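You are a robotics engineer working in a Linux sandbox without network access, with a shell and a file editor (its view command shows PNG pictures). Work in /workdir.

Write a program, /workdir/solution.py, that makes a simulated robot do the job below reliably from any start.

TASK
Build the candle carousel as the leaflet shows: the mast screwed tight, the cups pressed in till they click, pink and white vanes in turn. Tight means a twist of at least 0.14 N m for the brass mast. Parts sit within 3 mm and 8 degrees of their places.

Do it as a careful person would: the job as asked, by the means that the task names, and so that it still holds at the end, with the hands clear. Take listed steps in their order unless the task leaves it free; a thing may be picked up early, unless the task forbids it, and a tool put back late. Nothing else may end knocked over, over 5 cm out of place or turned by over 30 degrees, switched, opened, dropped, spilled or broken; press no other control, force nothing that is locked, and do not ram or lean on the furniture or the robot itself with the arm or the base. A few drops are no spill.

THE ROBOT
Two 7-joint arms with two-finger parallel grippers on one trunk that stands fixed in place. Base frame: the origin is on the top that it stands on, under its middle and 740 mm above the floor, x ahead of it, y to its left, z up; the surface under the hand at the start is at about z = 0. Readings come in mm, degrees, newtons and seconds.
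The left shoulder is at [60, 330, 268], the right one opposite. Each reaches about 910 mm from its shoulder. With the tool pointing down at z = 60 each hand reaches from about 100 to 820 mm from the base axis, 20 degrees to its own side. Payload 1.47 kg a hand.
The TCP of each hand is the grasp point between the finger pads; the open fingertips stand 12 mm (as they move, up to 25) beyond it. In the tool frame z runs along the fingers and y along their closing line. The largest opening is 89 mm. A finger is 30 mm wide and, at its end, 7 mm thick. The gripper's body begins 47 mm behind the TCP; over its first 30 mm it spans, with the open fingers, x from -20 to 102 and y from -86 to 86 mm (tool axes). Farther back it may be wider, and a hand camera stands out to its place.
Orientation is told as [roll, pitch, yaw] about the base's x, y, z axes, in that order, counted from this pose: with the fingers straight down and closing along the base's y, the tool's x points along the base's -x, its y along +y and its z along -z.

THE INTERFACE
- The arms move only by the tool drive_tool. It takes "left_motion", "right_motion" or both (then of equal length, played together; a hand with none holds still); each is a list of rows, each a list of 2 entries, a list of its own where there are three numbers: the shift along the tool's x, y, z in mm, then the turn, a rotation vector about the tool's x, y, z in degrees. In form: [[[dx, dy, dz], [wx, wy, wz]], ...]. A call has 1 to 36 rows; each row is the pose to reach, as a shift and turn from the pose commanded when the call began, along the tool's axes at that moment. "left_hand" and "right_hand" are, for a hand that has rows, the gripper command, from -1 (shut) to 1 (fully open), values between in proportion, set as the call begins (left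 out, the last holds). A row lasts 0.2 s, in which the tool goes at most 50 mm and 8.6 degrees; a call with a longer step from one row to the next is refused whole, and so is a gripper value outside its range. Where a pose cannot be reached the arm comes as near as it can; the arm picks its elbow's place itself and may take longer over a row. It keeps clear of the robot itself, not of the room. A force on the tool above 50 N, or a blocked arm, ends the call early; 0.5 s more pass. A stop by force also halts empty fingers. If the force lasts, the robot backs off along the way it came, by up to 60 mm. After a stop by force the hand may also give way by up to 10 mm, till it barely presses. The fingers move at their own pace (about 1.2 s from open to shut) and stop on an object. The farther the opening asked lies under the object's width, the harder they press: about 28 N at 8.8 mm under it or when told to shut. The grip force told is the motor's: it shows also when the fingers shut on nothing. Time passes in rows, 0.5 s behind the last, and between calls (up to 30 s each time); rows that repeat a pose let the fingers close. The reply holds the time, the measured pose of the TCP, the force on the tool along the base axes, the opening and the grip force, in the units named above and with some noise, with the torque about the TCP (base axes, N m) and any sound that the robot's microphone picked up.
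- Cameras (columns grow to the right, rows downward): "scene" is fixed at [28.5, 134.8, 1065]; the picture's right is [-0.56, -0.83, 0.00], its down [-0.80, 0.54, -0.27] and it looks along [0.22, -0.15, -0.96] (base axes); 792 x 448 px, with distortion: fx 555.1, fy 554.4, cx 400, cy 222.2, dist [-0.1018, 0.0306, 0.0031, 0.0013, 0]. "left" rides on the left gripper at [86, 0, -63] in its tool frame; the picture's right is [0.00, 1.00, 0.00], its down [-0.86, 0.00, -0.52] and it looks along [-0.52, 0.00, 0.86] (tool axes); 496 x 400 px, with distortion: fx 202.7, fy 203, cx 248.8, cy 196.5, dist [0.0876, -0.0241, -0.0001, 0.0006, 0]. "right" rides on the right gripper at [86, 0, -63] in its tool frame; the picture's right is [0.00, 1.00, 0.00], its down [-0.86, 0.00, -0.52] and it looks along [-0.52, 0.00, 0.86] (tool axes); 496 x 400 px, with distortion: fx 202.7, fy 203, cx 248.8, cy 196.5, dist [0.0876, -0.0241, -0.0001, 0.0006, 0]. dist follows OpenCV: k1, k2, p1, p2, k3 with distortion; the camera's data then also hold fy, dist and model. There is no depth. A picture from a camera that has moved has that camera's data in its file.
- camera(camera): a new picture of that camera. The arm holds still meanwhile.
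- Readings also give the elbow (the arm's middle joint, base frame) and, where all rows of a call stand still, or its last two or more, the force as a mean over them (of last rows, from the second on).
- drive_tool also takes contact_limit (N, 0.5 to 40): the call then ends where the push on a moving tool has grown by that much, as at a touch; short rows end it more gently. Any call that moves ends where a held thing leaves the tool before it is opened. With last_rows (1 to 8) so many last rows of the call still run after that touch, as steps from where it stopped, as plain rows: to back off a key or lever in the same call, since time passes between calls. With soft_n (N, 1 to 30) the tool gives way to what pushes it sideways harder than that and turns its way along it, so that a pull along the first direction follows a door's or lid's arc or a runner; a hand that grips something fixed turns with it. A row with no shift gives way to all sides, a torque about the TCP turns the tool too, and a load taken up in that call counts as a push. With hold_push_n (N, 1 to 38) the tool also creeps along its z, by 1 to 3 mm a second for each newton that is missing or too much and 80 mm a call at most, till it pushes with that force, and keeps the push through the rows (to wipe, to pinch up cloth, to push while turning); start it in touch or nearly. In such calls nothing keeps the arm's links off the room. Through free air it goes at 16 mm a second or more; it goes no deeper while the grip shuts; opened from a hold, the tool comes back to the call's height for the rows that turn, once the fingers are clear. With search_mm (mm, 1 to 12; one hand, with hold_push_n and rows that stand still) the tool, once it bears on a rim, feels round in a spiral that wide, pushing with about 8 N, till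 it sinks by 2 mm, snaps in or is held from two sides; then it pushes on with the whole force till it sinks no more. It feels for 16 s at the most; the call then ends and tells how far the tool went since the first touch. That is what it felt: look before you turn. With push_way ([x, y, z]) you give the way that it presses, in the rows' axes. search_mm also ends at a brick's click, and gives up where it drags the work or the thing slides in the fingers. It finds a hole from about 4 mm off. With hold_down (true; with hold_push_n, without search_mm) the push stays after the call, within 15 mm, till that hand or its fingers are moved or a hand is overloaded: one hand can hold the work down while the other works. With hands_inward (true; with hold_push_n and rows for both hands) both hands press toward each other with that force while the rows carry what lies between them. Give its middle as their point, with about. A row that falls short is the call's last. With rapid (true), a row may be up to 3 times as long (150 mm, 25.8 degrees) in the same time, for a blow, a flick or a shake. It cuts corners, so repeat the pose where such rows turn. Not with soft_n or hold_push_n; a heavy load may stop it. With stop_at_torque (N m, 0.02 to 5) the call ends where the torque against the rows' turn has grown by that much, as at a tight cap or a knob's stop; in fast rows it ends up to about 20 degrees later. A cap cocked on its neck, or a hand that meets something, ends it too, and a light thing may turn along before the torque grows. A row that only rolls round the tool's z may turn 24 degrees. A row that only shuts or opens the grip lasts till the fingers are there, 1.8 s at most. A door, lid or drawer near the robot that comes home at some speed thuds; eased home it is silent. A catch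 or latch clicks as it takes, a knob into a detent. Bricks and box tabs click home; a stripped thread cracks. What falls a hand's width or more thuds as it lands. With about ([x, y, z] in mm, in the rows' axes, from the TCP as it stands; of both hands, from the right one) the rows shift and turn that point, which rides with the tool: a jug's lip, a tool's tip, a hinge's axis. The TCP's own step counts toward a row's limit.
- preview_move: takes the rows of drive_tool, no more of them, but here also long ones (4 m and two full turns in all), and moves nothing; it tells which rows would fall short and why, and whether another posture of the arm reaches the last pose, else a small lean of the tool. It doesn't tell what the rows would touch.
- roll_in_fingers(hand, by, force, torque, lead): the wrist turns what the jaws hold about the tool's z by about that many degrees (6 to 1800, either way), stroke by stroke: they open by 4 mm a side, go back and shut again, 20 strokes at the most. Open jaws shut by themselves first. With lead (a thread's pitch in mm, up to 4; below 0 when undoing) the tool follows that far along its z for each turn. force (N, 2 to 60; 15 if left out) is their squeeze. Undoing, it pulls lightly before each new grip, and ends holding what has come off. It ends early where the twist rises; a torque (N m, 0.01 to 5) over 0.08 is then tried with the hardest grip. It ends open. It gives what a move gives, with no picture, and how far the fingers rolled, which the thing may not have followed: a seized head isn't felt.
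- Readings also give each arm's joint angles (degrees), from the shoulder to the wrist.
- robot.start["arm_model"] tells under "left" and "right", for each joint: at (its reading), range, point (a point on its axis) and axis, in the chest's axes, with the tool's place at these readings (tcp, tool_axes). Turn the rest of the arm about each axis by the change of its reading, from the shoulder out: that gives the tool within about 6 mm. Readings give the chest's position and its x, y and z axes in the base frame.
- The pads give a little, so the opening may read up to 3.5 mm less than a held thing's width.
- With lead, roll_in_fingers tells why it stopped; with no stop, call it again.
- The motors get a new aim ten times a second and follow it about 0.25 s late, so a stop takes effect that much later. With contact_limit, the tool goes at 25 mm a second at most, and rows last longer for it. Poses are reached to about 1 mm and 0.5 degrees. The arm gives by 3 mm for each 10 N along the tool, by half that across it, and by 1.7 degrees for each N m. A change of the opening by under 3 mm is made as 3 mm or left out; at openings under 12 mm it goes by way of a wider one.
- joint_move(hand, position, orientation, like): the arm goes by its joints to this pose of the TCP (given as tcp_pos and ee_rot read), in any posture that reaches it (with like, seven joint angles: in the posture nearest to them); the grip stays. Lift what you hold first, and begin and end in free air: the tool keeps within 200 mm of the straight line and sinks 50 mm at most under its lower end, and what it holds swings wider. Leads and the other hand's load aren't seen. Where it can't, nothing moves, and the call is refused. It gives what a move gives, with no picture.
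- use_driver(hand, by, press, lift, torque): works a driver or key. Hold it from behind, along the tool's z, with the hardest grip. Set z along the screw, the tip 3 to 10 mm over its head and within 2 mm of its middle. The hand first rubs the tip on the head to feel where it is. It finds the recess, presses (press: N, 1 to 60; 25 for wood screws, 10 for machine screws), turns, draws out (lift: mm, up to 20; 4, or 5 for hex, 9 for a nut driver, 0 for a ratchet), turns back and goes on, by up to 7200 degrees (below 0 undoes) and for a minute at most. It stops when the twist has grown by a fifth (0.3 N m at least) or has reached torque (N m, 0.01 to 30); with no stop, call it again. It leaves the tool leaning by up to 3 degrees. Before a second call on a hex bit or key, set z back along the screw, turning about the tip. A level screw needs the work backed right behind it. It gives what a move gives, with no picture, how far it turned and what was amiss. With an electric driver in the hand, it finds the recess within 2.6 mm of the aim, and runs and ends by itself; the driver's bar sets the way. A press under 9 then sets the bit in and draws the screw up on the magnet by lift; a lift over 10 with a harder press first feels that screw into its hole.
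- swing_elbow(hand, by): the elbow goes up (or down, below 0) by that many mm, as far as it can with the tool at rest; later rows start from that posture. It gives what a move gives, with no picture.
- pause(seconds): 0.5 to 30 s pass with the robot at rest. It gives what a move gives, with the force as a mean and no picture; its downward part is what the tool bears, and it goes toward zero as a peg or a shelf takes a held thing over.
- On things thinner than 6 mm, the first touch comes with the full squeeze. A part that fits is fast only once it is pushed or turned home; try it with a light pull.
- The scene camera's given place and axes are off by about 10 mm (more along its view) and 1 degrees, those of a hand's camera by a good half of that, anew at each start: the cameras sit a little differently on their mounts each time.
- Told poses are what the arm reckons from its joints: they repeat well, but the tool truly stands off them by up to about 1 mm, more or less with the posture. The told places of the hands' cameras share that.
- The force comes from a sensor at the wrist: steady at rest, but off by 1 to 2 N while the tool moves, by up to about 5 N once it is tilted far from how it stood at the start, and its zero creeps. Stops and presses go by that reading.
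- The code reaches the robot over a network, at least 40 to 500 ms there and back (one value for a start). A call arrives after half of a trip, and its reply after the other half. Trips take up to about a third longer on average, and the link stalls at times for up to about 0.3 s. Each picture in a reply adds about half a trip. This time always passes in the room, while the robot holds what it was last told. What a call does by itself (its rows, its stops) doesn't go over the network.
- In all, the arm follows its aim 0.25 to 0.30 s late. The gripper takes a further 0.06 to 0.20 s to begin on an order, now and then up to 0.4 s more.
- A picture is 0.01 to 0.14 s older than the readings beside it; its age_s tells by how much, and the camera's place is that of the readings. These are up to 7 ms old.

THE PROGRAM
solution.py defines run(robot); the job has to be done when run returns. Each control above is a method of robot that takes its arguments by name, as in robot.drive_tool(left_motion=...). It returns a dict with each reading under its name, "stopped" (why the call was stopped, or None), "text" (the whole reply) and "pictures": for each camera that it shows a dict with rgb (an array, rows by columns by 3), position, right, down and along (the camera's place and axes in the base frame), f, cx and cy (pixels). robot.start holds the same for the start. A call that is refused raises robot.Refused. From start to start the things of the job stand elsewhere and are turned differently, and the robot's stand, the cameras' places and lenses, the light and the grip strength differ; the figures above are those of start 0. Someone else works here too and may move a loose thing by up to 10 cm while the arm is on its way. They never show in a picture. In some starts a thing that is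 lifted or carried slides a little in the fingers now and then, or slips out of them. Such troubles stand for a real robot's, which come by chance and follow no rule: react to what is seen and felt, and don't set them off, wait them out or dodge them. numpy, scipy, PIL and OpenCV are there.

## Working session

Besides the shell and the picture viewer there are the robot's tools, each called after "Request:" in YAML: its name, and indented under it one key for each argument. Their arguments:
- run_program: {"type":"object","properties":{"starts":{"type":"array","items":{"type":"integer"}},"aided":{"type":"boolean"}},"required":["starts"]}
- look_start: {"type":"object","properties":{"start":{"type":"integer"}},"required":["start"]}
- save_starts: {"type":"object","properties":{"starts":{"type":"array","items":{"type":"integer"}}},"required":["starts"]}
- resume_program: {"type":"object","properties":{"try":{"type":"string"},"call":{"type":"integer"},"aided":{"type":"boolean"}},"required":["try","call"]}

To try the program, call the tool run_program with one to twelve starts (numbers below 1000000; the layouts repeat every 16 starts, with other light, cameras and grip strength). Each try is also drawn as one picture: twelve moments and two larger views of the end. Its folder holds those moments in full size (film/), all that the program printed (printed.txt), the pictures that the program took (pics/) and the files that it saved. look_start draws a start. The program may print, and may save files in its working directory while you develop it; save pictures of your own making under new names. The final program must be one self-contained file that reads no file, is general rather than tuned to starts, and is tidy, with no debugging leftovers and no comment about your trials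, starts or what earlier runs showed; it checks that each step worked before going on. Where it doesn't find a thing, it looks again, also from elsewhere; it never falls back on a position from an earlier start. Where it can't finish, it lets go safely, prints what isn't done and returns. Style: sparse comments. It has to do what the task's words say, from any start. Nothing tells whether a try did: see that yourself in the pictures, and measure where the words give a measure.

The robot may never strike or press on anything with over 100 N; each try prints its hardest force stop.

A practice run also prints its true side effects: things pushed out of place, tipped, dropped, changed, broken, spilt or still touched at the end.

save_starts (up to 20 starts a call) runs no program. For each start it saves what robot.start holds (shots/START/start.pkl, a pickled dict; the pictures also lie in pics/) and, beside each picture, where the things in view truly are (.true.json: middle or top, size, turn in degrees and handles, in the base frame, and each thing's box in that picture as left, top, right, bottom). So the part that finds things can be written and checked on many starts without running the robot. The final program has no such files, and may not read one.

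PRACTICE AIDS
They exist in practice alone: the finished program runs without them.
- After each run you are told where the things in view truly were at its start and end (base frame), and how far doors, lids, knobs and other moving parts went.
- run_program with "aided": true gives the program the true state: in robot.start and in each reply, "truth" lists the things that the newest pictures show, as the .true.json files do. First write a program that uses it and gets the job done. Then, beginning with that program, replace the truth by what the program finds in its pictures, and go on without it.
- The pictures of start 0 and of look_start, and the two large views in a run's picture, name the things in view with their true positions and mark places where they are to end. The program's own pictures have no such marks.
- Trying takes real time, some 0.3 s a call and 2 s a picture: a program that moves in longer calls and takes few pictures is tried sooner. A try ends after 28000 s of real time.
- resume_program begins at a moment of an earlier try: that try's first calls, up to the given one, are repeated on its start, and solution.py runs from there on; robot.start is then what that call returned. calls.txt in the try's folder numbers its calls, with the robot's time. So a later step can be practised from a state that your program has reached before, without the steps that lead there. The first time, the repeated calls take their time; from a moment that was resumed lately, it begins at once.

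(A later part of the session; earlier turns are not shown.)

```bash
cd /workdir && cat src/00_geom.py src/10_kin.py src/20_shapes.py src/60_plan.py
```

```text
"""Builds the candle carousel with two arms, guided by the hand cameras."""
import collections
import contextlib
import copy
import functools
import itertools
import math

import cv2
import numpy as np
from numpy.linalg import inv
from scipy import ndimage
from scipy.spatial import ConvexHull
from scipy.spatial.transform import Rotation

HANDS = ("left", "right")
DOWN = np.diag([-1.0, 1.0, -1.0])
EX, EY, EZ = np.eye(3)


# ---------------------------------------------------------------- geometry

def unit(v):
    v = np.asarray(v, float)
    return v / (np.linalg.norm(v, axis=-1, keepdims=True) + 1e-12)


def norm(v):
    return float(np.linalg.norm(v))


def rot(axis, degrees):
    return cv2.Rodrigues(unit(axis) * math.radians(degrees))[0]


def rotvec(R):
    return Rotation.from_matrix(R).as_rotvec(degrees=True)


def pose(p=(0, 0, 0), R=None):
    T = np.eye(4)
    T[:3, 3] = p
    if R is not None:
        T[:3, :3] = R
    return T


def apply(T, pts):
    return np.asarray(pts, float) @ T[:3, :3].T + T[:3, 3]


def nudge(x):
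    """Pose from a shift (mm) and a rotation vector (degrees)."""
    return pose(x[:3], cv2.Rodrigues(np.radians(np.asarray(x[3:6], float)))[0])


def shifted(T, d):
    return pose(T[:3, 3] + np.asarray(d, float), T[:3, :3])


def backed(T, distance):
    return shifted(T, -distance * T[:3, 2])


def raised(T, height):
    return shifted(T, EZ * max(height - T[2, 3], 0))


def levelled(T):
    return pose(T[:3, 3], rot(EZ, bearing(T[:3, 0])))


def apart(A, B):
    return norm(A[:3, 3] - B[:3, 3]), norm(rotvec(A[:3, :3].T @ B[:3, :3]))


def blend(A, B, s):
    w = np.radians(rotvec(A[:3, :3].T @ B[:3, :3]))
    return pose(A[:3, 3] + s * (B[:3, 3] - A[:3, 3]), A[:3, :3] @ cv2.Rodrigues(w * s)[0])


def line(A, B, step, turn):
    distance, angle = apart(A, B)
    count = int(max(distance / step, angle / turn)) + 1
    return [blend(A, B, k / count) for k in range(1, count + 1)]


def frame(z, y):
    z = unit(z)
    y = unit(np.asarray(y, float) - np.dot(y, z) * z)
    return np.column_stack([np.cross(y, z), y, z])


def turn_onto(a, b):
    axis = np.cross(unit(a), unit(b))
    angle = math.degrees(math.atan2(norm(axis), np.dot(unit(a), unit(b))))
    if norm(axis) < 1e-9:
        axis = np.cross(a, EX if abs(unit(a)[0]) < 0.9 else EY)
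    return rot(axis, angle)


def angle_between(a, b):
    return math.degrees(math.acos(np.clip(np.dot(unit(a), unit(b)), -1, 1)))


def heading(degrees):
    return np.array([math.cos(math.radians(degrees)), math.sin(math.radians(degrees)), 0.0])


def bearing(v):
    return math.degrees(math.atan2(v[1], v[0]))


def wrap(a, period=360.0):
    return (a + period / 2) % period - period / 2


def tool_down(yaw, pitch=0.0):
    """Tool axes; a pitch above 0 swings the camera's view toward straight down."""
    return rot(EZ, yaw) @ rot(EY, pitch) @ DOWN


def tcp_of(reading, hand):
    R = Rotation.from_euler("xyz", reading[hand + "_ee_rot"], degrees=True).as_matrix()
    return pose(reading[hand + "_tcp_pos"], R @ DOWN)


# ---------------------------------------------------------------- arm kinematics

class Chain:
    """Kinematics of one arm; every method works on a batch of postures."""

    def __init__(self, start, hand):
        model = start["arm_model"][hand]
        chest = pose(start["chest position"], np.array(start["chest axes"]).T)
        self.zero = np.array(model["at"], float)
        self.low, self.high = np.array(model["range"], float).T
        self.points = apply(chest, model["point"])
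        self.axes = unit(np.array(model["axis"]) @ chest[:3, :3].T)
        self.tool = tcp_of(start, hand)
        self.shoulder = self.points[0]
        self.skew = np.array([np.cross(np.eye(3), a) for a in self.axes])

    def forward(self, q):
        """Tool poses, and the joints' places and axes."""
        turn = np.radians(np.atleast_2d(q) - self.zero)
        n = len(turn)
        R, t = np.tile(np.eye(3), (n, 1, 1)), np.zeros((n, 3))
        places, axes = np.empty((n, 7, 3)), np.empty((n, 7, 3))
        for i, (K, p) in enumerate(zip(self.skew, self.points)):
            places[:, i], axes[:, i] = R @ p + t, R @ self.axes[i]
            a = turn[:, i, None, None]
            R = R @ (np.eye(3) + np.sin(a) * K + (1 - np.cos(a)) * (K @ K))
            t = places[:, i] - R @ p
        T = np.tile(np.eye(4), (n, 1, 1))
        T[:, :3, :3], T[:, :3, 3] = R @ self.tool[:3, :3], R @ self.tool[:3, 3] + t
        return T, places, axes

    def margin(self, q):
        return np.minimum(q - self.low, self.high - q).min(-1)

    def refine(self, goals, q, steps=40, relax=1.0):
        """Damped least squares; the spare joint eases toward an upright elbow, off the limits."""
        q = np.array(q, float)
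        upright = np.array([0, 0, 1.0, 0, 0.1, 0, 0])
        for step in range(steps + 1):
            T, places, axes = self.forward(q)
            spin = Rotation.from_matrix(goals[:, :3, :3] @ T[:, :3, :3].transpose(0, 2, 1))
            error = np.hstack([(goals[:, :3, 3] - T[:, :3, 3]) / 300, spin.as_rotvec()])
            if step == steps:
                return q, np.abs(error).max(1) < 0.003
            J = np.concatenate([np.cross(axes, T[:, None, :3, 3] - places) / 300, axes], 2)
            pinv = J @ np.linalg.inv(J.transpose(0, 2, 1) @ J + 1e-3 * np.eye(6))
            move = (pinv @ error[..., None])[..., 0]
            if step < steps - 6:
                edge = np.maximum(self.low + 35 - q, 0) - np.maximum(q - self.high + 35, 0)
                wish = relax * np.radians(1.5 * edge - 0.3 * upright * q)
                move += wish - (pinv @ (J.transpose(0, 2, 1) @ wish[..., None]))[..., 0]
            move *= np.minimum(1, 0.5 / (np.abs(move).max(1, keepdims=True) + 1e-9))
            q = np.clip(q + np.degrees(move), self.low + 1, self.high - 1)

    def seeds(self, goal):
        wrist = goal[:3, 3] - 200 * goal[:3, 2]
        swing = np.clip(bearing(wrist - self.shoulder) * np.sign(self.axes[0][2]), -150, 150)
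        plain = goal[2, 2] < -0.9 and norm(wrist - self.shoulder) > 260
        bends = [(0, 70)] if plain else [(0, 70), (80, 60), (-80, 60), (0, -30), (150, 40), (-150, 40)]
        return [[swing, -10, 0, 115, a, b, c] for a, b in bends for c in (-115, 0, 115)]

    def postures(self, goals):
        """For each goal, the postures that reach it, the easiest first."""
        if not goals:
            return []
        seeds = [self.seeds(g) for g in goals]
        owner = np.repeat(np.arange(len(goals)), [len(s) for s in seeds])
        q, ok = self.refine(np.array(goals)[owner], np.concatenate(seeds))
        cost = self.strain(q)
        found = [[] for _ in goals]
        for i in np.argsort(cost):
            if ok[i] and all(np.abs(q[i] - other).max() > 20 for other in found[owner[i]]):
                found[owner[i]].append(q[i])
        return found

    def strain(self, q):
        q = np.atleast_2d(q)
        near = np.maximum(30 - np.minimum(q - self.low, self.high - q), 0) * [1, 1, 1, 0.4, 1, 1, 1]
        straight = np.maximum(50 - q[:, 3], 0) + 0.5 * np.maximum(15 - np.abs(q[:, 5]), 0)
        flipped = np.maximum(np.abs(q[:, 4]) - 105, 0) + 0.5 * np.maximum(-q[:, 5], 0)
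        return (near ** 2).sum(1) / 100 + straight ** 2 / 100 + flipped / 8 + (q[:, 2] / 45) ** 2 + (q[:, 4] / 100) ** 2

    def follow(self, q, path):
        """Postures along a list of poses, or None where the arm cannot stay on it."""
        out = []
        for T in path:
            nxt, ok = self.refine(T[None], [q], steps=8, relax=0.1)
            if not ok[0] or np.abs(nxt[0] - q).max() > 35:
                return None
            q = nxt[0]
            out.append(q)
        return np.array(out)


# ---------------------------------------------------------------- shapes

class Piece:
    """A convex solid of one colour."""

    def __init__(self, vertices, colour=None):
        self.vertices, self.colour = np.asarray(vertices, float), colour
        self.hull = ConvexHull(self.vertices)
        self.planes = np.unique(self.hull.equations.round(4), axis=0)
        self.low, self.high = self.vertices.min(0), self.vertices.max(0)

    def distance(self, pts):
        return (pts @ self.planes[:, :3].T + self.planes[:, 3]).max(1)

    def surface(self, spacing):
        pts = []
        for a, b, c in self.vertices[self.hull.simplices]:
            n = int(max(norm(a - b), norm(b - c), norm(c - a)) / spacing * 1.5) + 1
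            u, v = np.nonzero(np.add.outer(np.arange(n + 1), np.arange(n + 1)) <= n)
            pts.append(a + np.outer(u / n, b - a) + np.outer(v / n, c - a))
        pts = np.concatenate([self.vertices] + pts)
        return pts[np.unique(np.floor(pts / spacing), axis=0, return_index=True)[1]]


class Shape:
    """Convex pieces, and flat dark marks (holes, slots) on faces that look along +z."""

    def __init__(self, pieces, marks=(), period=360, spacing=4.0):
        self.pieces, self.marks, self.period, self.spacing = pieces, marks, period, spacing
        corners = np.concatenate([p.vertices for p in pieces])
        self.low, self.high = corners.min(0), corners.max(0)
        self.centre = (self.low + self.high) / 2
        self.radius = np.linalg.norm(corners - self.centre, axis=1).max()
        self.flat = min(self.high[:2] - self.low[:2]) > 150
        self.colours = sorted({p.colour for p in pieces if p.colour})

    def points(self):
        return np.concatenate([p.surface(self.spacing) for p in self.pieces])

    def probes(self):
        """A few evenly spread points of each colour."""
        found = {}
        for colour in self.colours:
            pts = np.concatenate([p.surface(self.radius / 14) for p in self.pieces if p.colour == colour])
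            picked, gaps = [], np.linalg.norm(pts - self.centre, axis=1)
            for _ in range(48 // len(self.colours)):
                picked.append(pts[gaps.argmax()])
                gaps = np.minimum(gaps, np.linalg.norm(pts - picked[-1], axis=1))
            found[colour] = np.array(picked)
        return found

    def distance(self, pts, reach=20.0):
        out = np.full(len(pts), reach, float)
        for p in self.pieces:
            near = np.flatnonzero(((pts > p.low - reach) & (pts < p.high + reach)).all(1))
            out[near] = np.minimum(out[near], p.distance(pts[near]))
        return out


class Solid:
    """A shape at a pose."""

    def __init__(self, shape, T):
        self.shape, self.T = shape, T

    @property
    def centre(self):
        return apply(self.T, self.shape.centre)

    def distance(self, pts, reach=20.0):
        return self.shape.distance(apply(inv(self.T), pts), reach)


def box(x, y, z, colour=None):
    return Piece(list(itertools.product(x, y, z)), colour)


def ring(r, z, at=(0, 0), sides=24):
    a = np.arange(sides) * 2 * math.pi / sides
    return np.column_stack([at[0] + r * np.cos(a), at[1] + r * np.sin(a), np.full(sides, float(z))])


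def turned(profile, colour=None, at=(0, 0), sides=24):
    return Piece(np.concatenate([ring(r, z, at, sides) for r, z in profile]), colour)


@functools.lru_cache(maxsize=None)
def ball(radius):
    return Shape([turned([(radius * math.cos(a), radius * math.sin(a)) for a in (-1.3, -0.65, 0, 0.65, 1.3)], sides=10)])


def slab(length, width, height, corner, colour):
    outline = [(sx * (length / 2 - corner + corner * math.cos(a)), sy * (width / 2 - corner + corner * math.sin(a)))
               for sx in (-1, 1) for sy in (-1, 1) for a in (0, 0.52, 1.05, 1.57)]
    return Piece([(x, y, z) for x, y in outline for z in (0, height)], colour)


TRAY_TOP, RAIL_TOP, BASE_TOP, HOLE_RADIUS, BOSS_TOP, MAST_TOP = 12.0, 28.0, 22.0, 58.0, 30.0, 160.0
CUP_SHOULDER, CUP_FLOOR, CUP_TOP = 10.5, 14.0, 26.0
HUB_BORE, HUB_FACE, SLOT_RADIUS, PEG_LENGTH = 24.0, 42.0, 30.0, 14.0
BLADE = pose([0, 0, 14.0], rot(EX, 30))
BLADE_EDGE = [(6, 3.8), (44, 16.0), (51, 15.9), (57, 15.2), (62, 12.4), (65.7, 6.0)]


def vane(colour):
    """Origin under the block, the peg toward -z and the blade toward +x."""
    blade = apply(BLADE, [(u, s * v, w) for u, v in BLADE_EDGE for s in (-1, 1) for w in (-1, 1)])
    return Shape([box((-6, 6), (-6, 6), (0, 22), colour), box((-4, 4), (-1.8, 1.8), (-PEG_LENGTH, 0), colour),
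                  Piece(blade, colour)], spacing=3)


def pads():
    """The fully open fingers as the hand's own camera sees them."""
    faces = [(14.1, 44.4, 10.2), (15, 47.8, 12.3), (15, 52.3, 12.3)]
    corners = [(s * u, y, z) for x, y, tip in faces for u, z in ((x, -40), (x, tip - 2), (x - 2, tip)) for s in (-1, 1)]
    return Shape([Piece(np.array(corners) * [1, s, 1], "black") for s in (-1, 1)])


SLOT = np.array([(SLOT_RADIUS + x, y, HUB_FACE) for x, y in ((-4.8, -2.8), (4.8, -2.8), (4.8, 2.8), (-4.8, 2.8))])
SHAPES = {
    "base": Shape([turned([(79.5, 2), (79.5, 20.3), (78, BASE_TOP)], "wood", sides=72), turned([(3, BASE_TOP), (3, 33)], sides=8)],
                  [ring(5.35, BASE_TOP, HOLE_RADIUS * heading(a)) for a in (0, 90, 180, 270)], 90, 12),
    "mast": Shape([turned([(12, 0), (12, BOSS_TOP)], "brass"), turned([(4, BOSS_TOP), (4, 128)], "brass", sides=16),
                   turned([(3.5, 128), (3, MAST_TOP - 4), (0.5, MAST_TOP)], sides=12)], period=0),
    "deck": Shape([turned([(28.7, 0), (28.7, 12)], "green", sides=48)]
                  + [turned([(7.2, 25), (6.1, 29), (3.2, 32.3)], "red", 19.1 * heading(a), 16) for a in (0, 120, 240)],
                  [ring(4.35, 12)], 120),
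    "cup": Shape([turned([(4.7, 0), (4.7, CUP_SHOULDER)], "brass", sides=16),
                  turned([(8, CUP_SHOULDER), (14.6, 11.5), (14.6, 12.5)], "brass", sides=32),
                  turned([(9.7, 12.5), (9.7, CUP_TOP)], "gilt")], [ring(7.95, CUP_TOP)], 0, 3),
    "candle": Shape([turned([(6.5, 0), (6.5, 65), (2, 73)], "red"), turned([(1, 73), (1, 81)], sides=4)], period=0),
    "hub": Shape([turned([(39.8, 25.5), (39.8, HUB_FACE)], "wood", sides=60), turned([(8, 0), (8, 25.5)]),
                  turned([(8, HUB_FACE), (8, 61), (6.5, 65), (3, 67.5)], "wood")],
                 [SLOT @ rot(EZ, a).T for a in range(0, 360, 60)], 60, 5),
    "pink vane": vane("pink"),
    "white vane": vane("white"),
    "candle tray": Shape([slab(255.4, 183, TRAY_TOP, 8, "walnut")], period=180, spacing=20),
    "vane tray": Shape([slab(271.3, 211.4, TRAY_TOP, 8, "walnut"), turned([(14, 12), (14, 30)], "wood", (-85.5, -3.3), 12)]
                       + [box((-13.7, 122), (y - 8.5, y + 8.5), (TRAY_TOP, RAIL_TOP), "wood") for y in (90.3, -16.4)], spacing=20),
    "pads": pads(),
}


def finger_swing(gap):
    return math.asin((gap / 2 - 8.9) / 55)


def finger_tip(gap):
    """How far the fingertips stand beyond the TCP."""
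    return 55 * math.cos(finger_swing(gap)) - 30


@functools.lru_cache(maxsize=None)
def fingers(gap):
    inner, tip, swing = gap / 2, finger_tip(gap), finger_swing(gap)
    bulge = [(35 + r * math.sin(swing + a), -91 + r * math.cos(swing + a)) for r, a in ((61, 0.25), (55, 0.52), (28, 0.9))]
    pieces, links = [], []
    for s in (-1, 1):
        pieces += [box((-15.3, 15.3), (s * inner, s * (inner + 7.7)), (tip - 41, tip)),
                   box((-8.5, 8.5), (s * (inner + 7.7), s * (inner + 14)), (tip - 41, tip - 8))]
        root = [(inner + 1, tip - 41), (inner + 15, tip - 39), (12, -76), (35, -85)]
        links += [Piece([(x, s * y, z) for y, z in root for x in (-15, 15)]),
                  Piece([(x, s * y, z) for y, z in root[1:] + bulge for x in (-7, 7)])]
    return Shape(pieces, spacing=3.5), Shape(links, spacing=9)


def hand_body(camera):
    """Palm, wrist and camera in the tool frame; camera is that camera's pose there."""
    sections = ((22, 50, -46), (31, 52, -80), (38, 47, -145))
    palm = [(a * x * u, b * y * v, z) for x, y, z in sections for u, v in ((1, 0.5), (0.7, 1)) for a in (-1, 1) for b in (-1, 1)]
    eye = apply(camera, list(itertools.product((-15, 15), (-15, 15), (-32, 2))))
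    strut = [p + d for p in (apply(camera, [0, 0, -18]), np.array([34.0, 0, -119])) for d in itertools.product((-6, 6), repeat=3)]
    return Shape([Piece(palm), turned([(39, -145), (39, -200)], sides=12), box((-57, -28), (-17, 17), (-116, -78)),
                  box((-11, 11), (-56, 56), (-173, -150)), Piece(eye), Piece(strut)], spacing=9)


# ---------------------------------------------------------------- grasps

class Grasp:
    """A tool pose in a thing's frame; with a final one the thing can be put in its place."""

    def __init__(self, point, closing, approach, width, cost, final=False, aside=0.0, family=None):
        R = frame(approach, closing)
        self.T = pose(point - R @ [aside, 0, finger_tip(width)], R)
        self.width, self.cost, self.final, self.family = width, cost, final, family or self
        self.opening = max(width + 11, 14)

    def narrowed(self):
        """The same grasp with the fingers less wide open, for tight places."""
        twin = copy.copy(self)
        twin.opening, twin.cost = max(self.width + 6, 13), self.cost + 5
        return twin


# Width, height at which the fingertips cross the axis, lean from the axis, and how far off their middle they cross it.
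ROUND_GRIPS = {
    "mast": [(8, 98, 0, 0), (24, 6, 48, -2), (24, 10, 40, 6)],
    "deck": [(57.4, 5.5, 41, 10), (57.4, 5.5, 50, 11), (57.4, 9, 180, 0)],
    "cup": [(19.4, 14.3, 0, 0), (19.4, 17, 25, 8), (19.4, 18.5, 48, 9), (19.4, 20, 25, -4), (19.4, 21, 36, -9),
            (9.4, 8, 180, 0), (9.4, 4.5, 130, -8)],
    "candle": [(13, 43, 0, 0), (13, 43, 25, 0), (13, 35, 48, -7.5), (13, 28, 132, 7.5)],
    "hub": [(16, 46, 0, 0), (16, 48, 25, 7), (16, 20, 180, 0), (16, 18, 155, -7)],
}


def round_grasps(kind):
    found = []
    for rank, (width, height, lean, aside) in enumerate(ROUND_GRIPS[kind]):
        for side in (1, -1):
            family = None
            for yaw in range(0, 360, 15 if lean < 90 else 30):
                R = rot(EZ, yaw) @ rot(EY, lean)
                cost = 4 * bool(rank) + (lean > 0 and side > 0)
                found.append(Grasp(height * EZ, side * R[:, 1], -R[:, 2], width, cost, lean < 90, -side * aside, family))
                family = found[-1].family
    return found


def lattice(*spans):
    return np.array(list(itertools.product(*(np.arange(a + 0.5, b) if b > a else [a] for a, b in spans))))


def face_grasps(normal, width, face, reaches, cost):
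    """Grasps on two faces of a vane that leave the top of its block to the other hand."""
    keep_out = np.concatenate([SHAPES[VANES[0]].points, box((-16, 16), (-18, 18), (14, 70)).surface(5)])
    found = []
    for way, reach in itertools.product(range(0, 360, 18), reaches):
        R = frame(rot(normal, way) @ np.cross(normal, EX if normal[0] == 0 else EY), normal)
        across, depth, fitting = face @ R[:, 0], face @ R[:, 2], []
        for middle in np.arange(across.min() - 11, across.max() + 11, 1.5):
            under = np.abs(across - middle) < 15
            tips = depth[under].min() + reach - 0.5
            area = (under & (depth < tips)).sum()
            point = R @ [middle, face[0] @ normal, tips]
            grasp = Grasp(point, normal, R[:, 2], width, 0)
            pts = apply(inv(grasp.T), keep_out)
            if area > 28 and all(fingers(gap)[0].distance(pts, 2).min() > 1.2 for gap in (grasp.opening, width + 3)):
                fitting.append((point, area))
        for k in {0, len(fitting) // 2, len(fitting) - 1} if fitting else ():
            point, area = fitting[k]
            found += [Grasp(point, s * normal, R[:, 2], width, cost + 100 / area, family=found[0].family if found else None) for s in (1, -1)]
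    return found


@functools.lru_cache(maxsize=None)
def vane_grasps():
    found = []
    for side, (lean, tips) in itertools.product((1, -1), ((0, 13), (0, 15.5), (-18, 13.5), (18, 14), (0, 17.5), (-30, 15), (30, 16))):
        R = rot(EY, lean)
        cost = abs(lean) / 9 + 2.5 * (side < 0) + max(tips - 15, 0) * 2
        found.append(Grasp(tips * EZ, side * EY, -R[:, 2], 12, cost, True, -side * (1.5 + 0.12 * max(lean, 0))))
    blade = apply(BLADE, lattice((22, 66), (-16, 16), (0, 0)))
    blade = blade[SHAPES[VANES[0]].distance(blade) < -0.5]
    return (found + face_grasps(EX, 12, lattice((0, 0), (-6, 6), (0, 11)), (6, 8, 10), 0)
            + face_grasps(EY, 12, lattice((-6, 6), (0, 0), (0, 11)), (7, 10), 0)
            + face_grasps(EY, 3.6, lattice((-4, 4), (0, 0), (-PEG_LENGTH, 0)), (7, 11), 1.5)
            + face_grasps(BLADE[:3, 2], 2, blade, (9, 16), 1.5))


@functools.lru_cache(maxsize=None)
def grasps(kind):
    return sorted(vane_grasps() if kind in VANES else round_grasps(kind), key=lambda g: g.cost)


# How far a part goes in past the rim, how much of that may be left when it first meets its seat, its play, the push that
# slides it over a chamfer, the push that seats it, and how far the fingers open to leave it.
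Fitting = collections.namedtuple("Fitting", "entry left play coax push release")
FITTINGS = {"mast": Fitting(11, 7.4, 1.0, 6, 0, 8), "deck": Fitting(130, 10, 2.0, 5, 3, 10), "cup": Fitting(10.6, 6.2, 0.9, 10, 26, 9),
            "candle": Fitting(12, 6, 1.3, 6, 6, 9), "hub": Fitting(24, 10, 2.0, 5, 3, 12),
            **dict.fromkeys(VANES, Fitting(14, 7, 0.8, 0, 2, 4.5))}


class Plan:
    """Ways to get one thing from where it lies into one of these poses."""

    def __init__(self, arms, thing, goals):
        self.arms, self.thing, self.goals = arms, thing, goals
        self.grasps = grasps(thing.kind)
        self.best_put = functools.lru_cache(maxsize=None)(lambda arm, g: self.put(arm, g.T, g.width))
        self.suits = functools.lru_cache(maxsize=None)(self.hands_fit)

    def picks(self, arm, among):
        solids, others, choices = arm.scenery(), arm.scenery([self.thing]), []
        for grasp in among:
            T = self.thing.T @ grasp.T
            tilt = angle_between(T[:3, 2], -EZ)
            if tilt < 66 and arm.least_slack(others, [shifted(T, h * EZ) for h in (0, 20, 45, 70)], grasp.width) > -1:
                for way in (grasp, grasp.narrowed()):
                    slack = arm.least_slack(solids, [backed(T, d) for d in (0, 14, 32, 60)], way.opening)
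                    if slack > -1:
                        choices.append(Choice(way.cost + (tilt / 30) ** 2 + max(5 - slack, 0) * 0.6 + 6 * (slack < 0), T, way))
                    if slack > 0:
                        break
        return list(itertools.islice(arm.reachable(choices, lambda T: shifted(backed(T, 60), 80 * EZ), others), 40))

    def put(self, arm, grip, width):
        """The best way to put the thing in its place when it is held so."""
        fitting, choices = FITTINGS[self.thing.kind], []
        solids = arm.scenery([self.thing])
        for goal in self.goals:
            T = goal @ grip
            way = [T, backed(T, 20), backed(T, 50)] + [shifted(T, h * EZ) for h in np.arange(20, fitting.entry + 45, 25)]
            slack = arm.least_slack(solids, way, width + fitting.release)
            if slack > -0.5:
                choices.append(Choice(max(6 - slack, 0) * 0.4, T, goal=goal))
        return next(arm.reachable(choices, lambda T: shifted(T, (fitting.entry + 60) * EZ), solids), None)

    def hands_fit(self, giver, first, second):
        """Whether the other hand can come in for the second grasp, and the giver leave the first."""
        taker = giver.partner
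        for out, back in ((0, 0), (0, 25), (25, 0), (0, 60), (60, 0), (0, 110), (110, 0)):
            solids = giver.hand_solids(backed(first.T, out), first.opening if out else first.width)
            pts, need = taker.cloud(round(second.width if out else second.opening))
            if (clearance(solids, apply(backed(second.T, back), pts), 12) < 1.6 * need + 1).any():
                return False
        return True

    def onward(self, arm, grasp, passes=2):
        """The cost of going on from this grasp, and the other hand's grasp if the thing has to be passed."""
        put = grasp.final and self.best_put(arm, grasp.family)
        if put:
            return put.cost, None
        for final in (True, False)[:passes]:
            usable = arm.partner if final else arm
            if any(self.best_put(usable, g.family) for g in self.grasps if g.final):
                for second in self.grasps:
                    if second.final == final and (not final or self.best_put(usable, second.family)) and self.suits(arm, grasp, second):
                        cost = self.onward(arm.partner, second, 1 - final)[0]
                        if cost < math.inf:
                            return cost + 6 + second.cost, second
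        return math.inf, None

    def best_pick(self, shun=()):
        best = Choice(math.inf, None)
        for among in ([g for g in self.grasps if g.cost < 4], [g for g in self.grasps if g.cost >= 4]):
            picks = [c for arm in self.arms for c in self.picks(arm, among)] if best.cost > 9 else []
            for pick in sorted(picks, key=lambda c: c.cost):
                cost = pick.cost + 5 * shun.count((pick.arm, pick.grasp.family))
                if cost + 6 * (not pick.grasp.final) < best.cost - 1 and pick.arm.can_leave(backed(pick.tool, 60), pick.posture):
                    best = min(best, pick._replace(cost=cost + min(self.onward(pick.arm, pick.grasp)[0], 30)), key=lambda c: c.cost)
        return best if best.arm else None

    def meeting(self, giver, second):
        """Where both hands can meet in the air: the giver's choice, and the taker's at a distance."""
        taker, ways = giver.partner, (giver.grip[:3, 2], second.T[:3, 2])
        between = frame(ways[0] - ways[1], ways[0] + ways[1] + 0.01 * giver.grip[:3, 0])
        poses = [pose(place, frame(heading(yaw - 90 * giver.side), -EZ) @ rot(EZ, roll) @ between.T)
                 for place in ([430, 0, 400], [370, 70, 440], [370, -70, 440]) for yaw in (0, -30, 30) for roll in (0, -35, 35, -70, 70)]
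        found = []
        for arm, grip in ((giver, giver.grip), (taker, second.T)):
            solids = arm.obstacles([self.thing], [])
            choices = [Choice(0, T @ grip, goal=k) for k, T in enumerate(poses)]
            found.append({c.goal: c for c in reversed(list(arm.reachable(choices, lambda T: backed(T, 110), solids)))})
        for k in sorted(found[0].keys() & found[1].keys(), key=lambda k: found[0][k].cost + found[1][k].cost):
            give, take = found[0][k], found[1][k]
            around = giver.obstacles([self.thing], taker.solids(take.tool, second.opening, take.posture))
            if giver.slack(around, give.tool, giver.gap, give.posture) > 0 and taker.slack(taker.obstacles([self.thing], []), take.tool, OPEN) > 10:
                return give, take
        raise Trouble("the hands find no place to meet")
```

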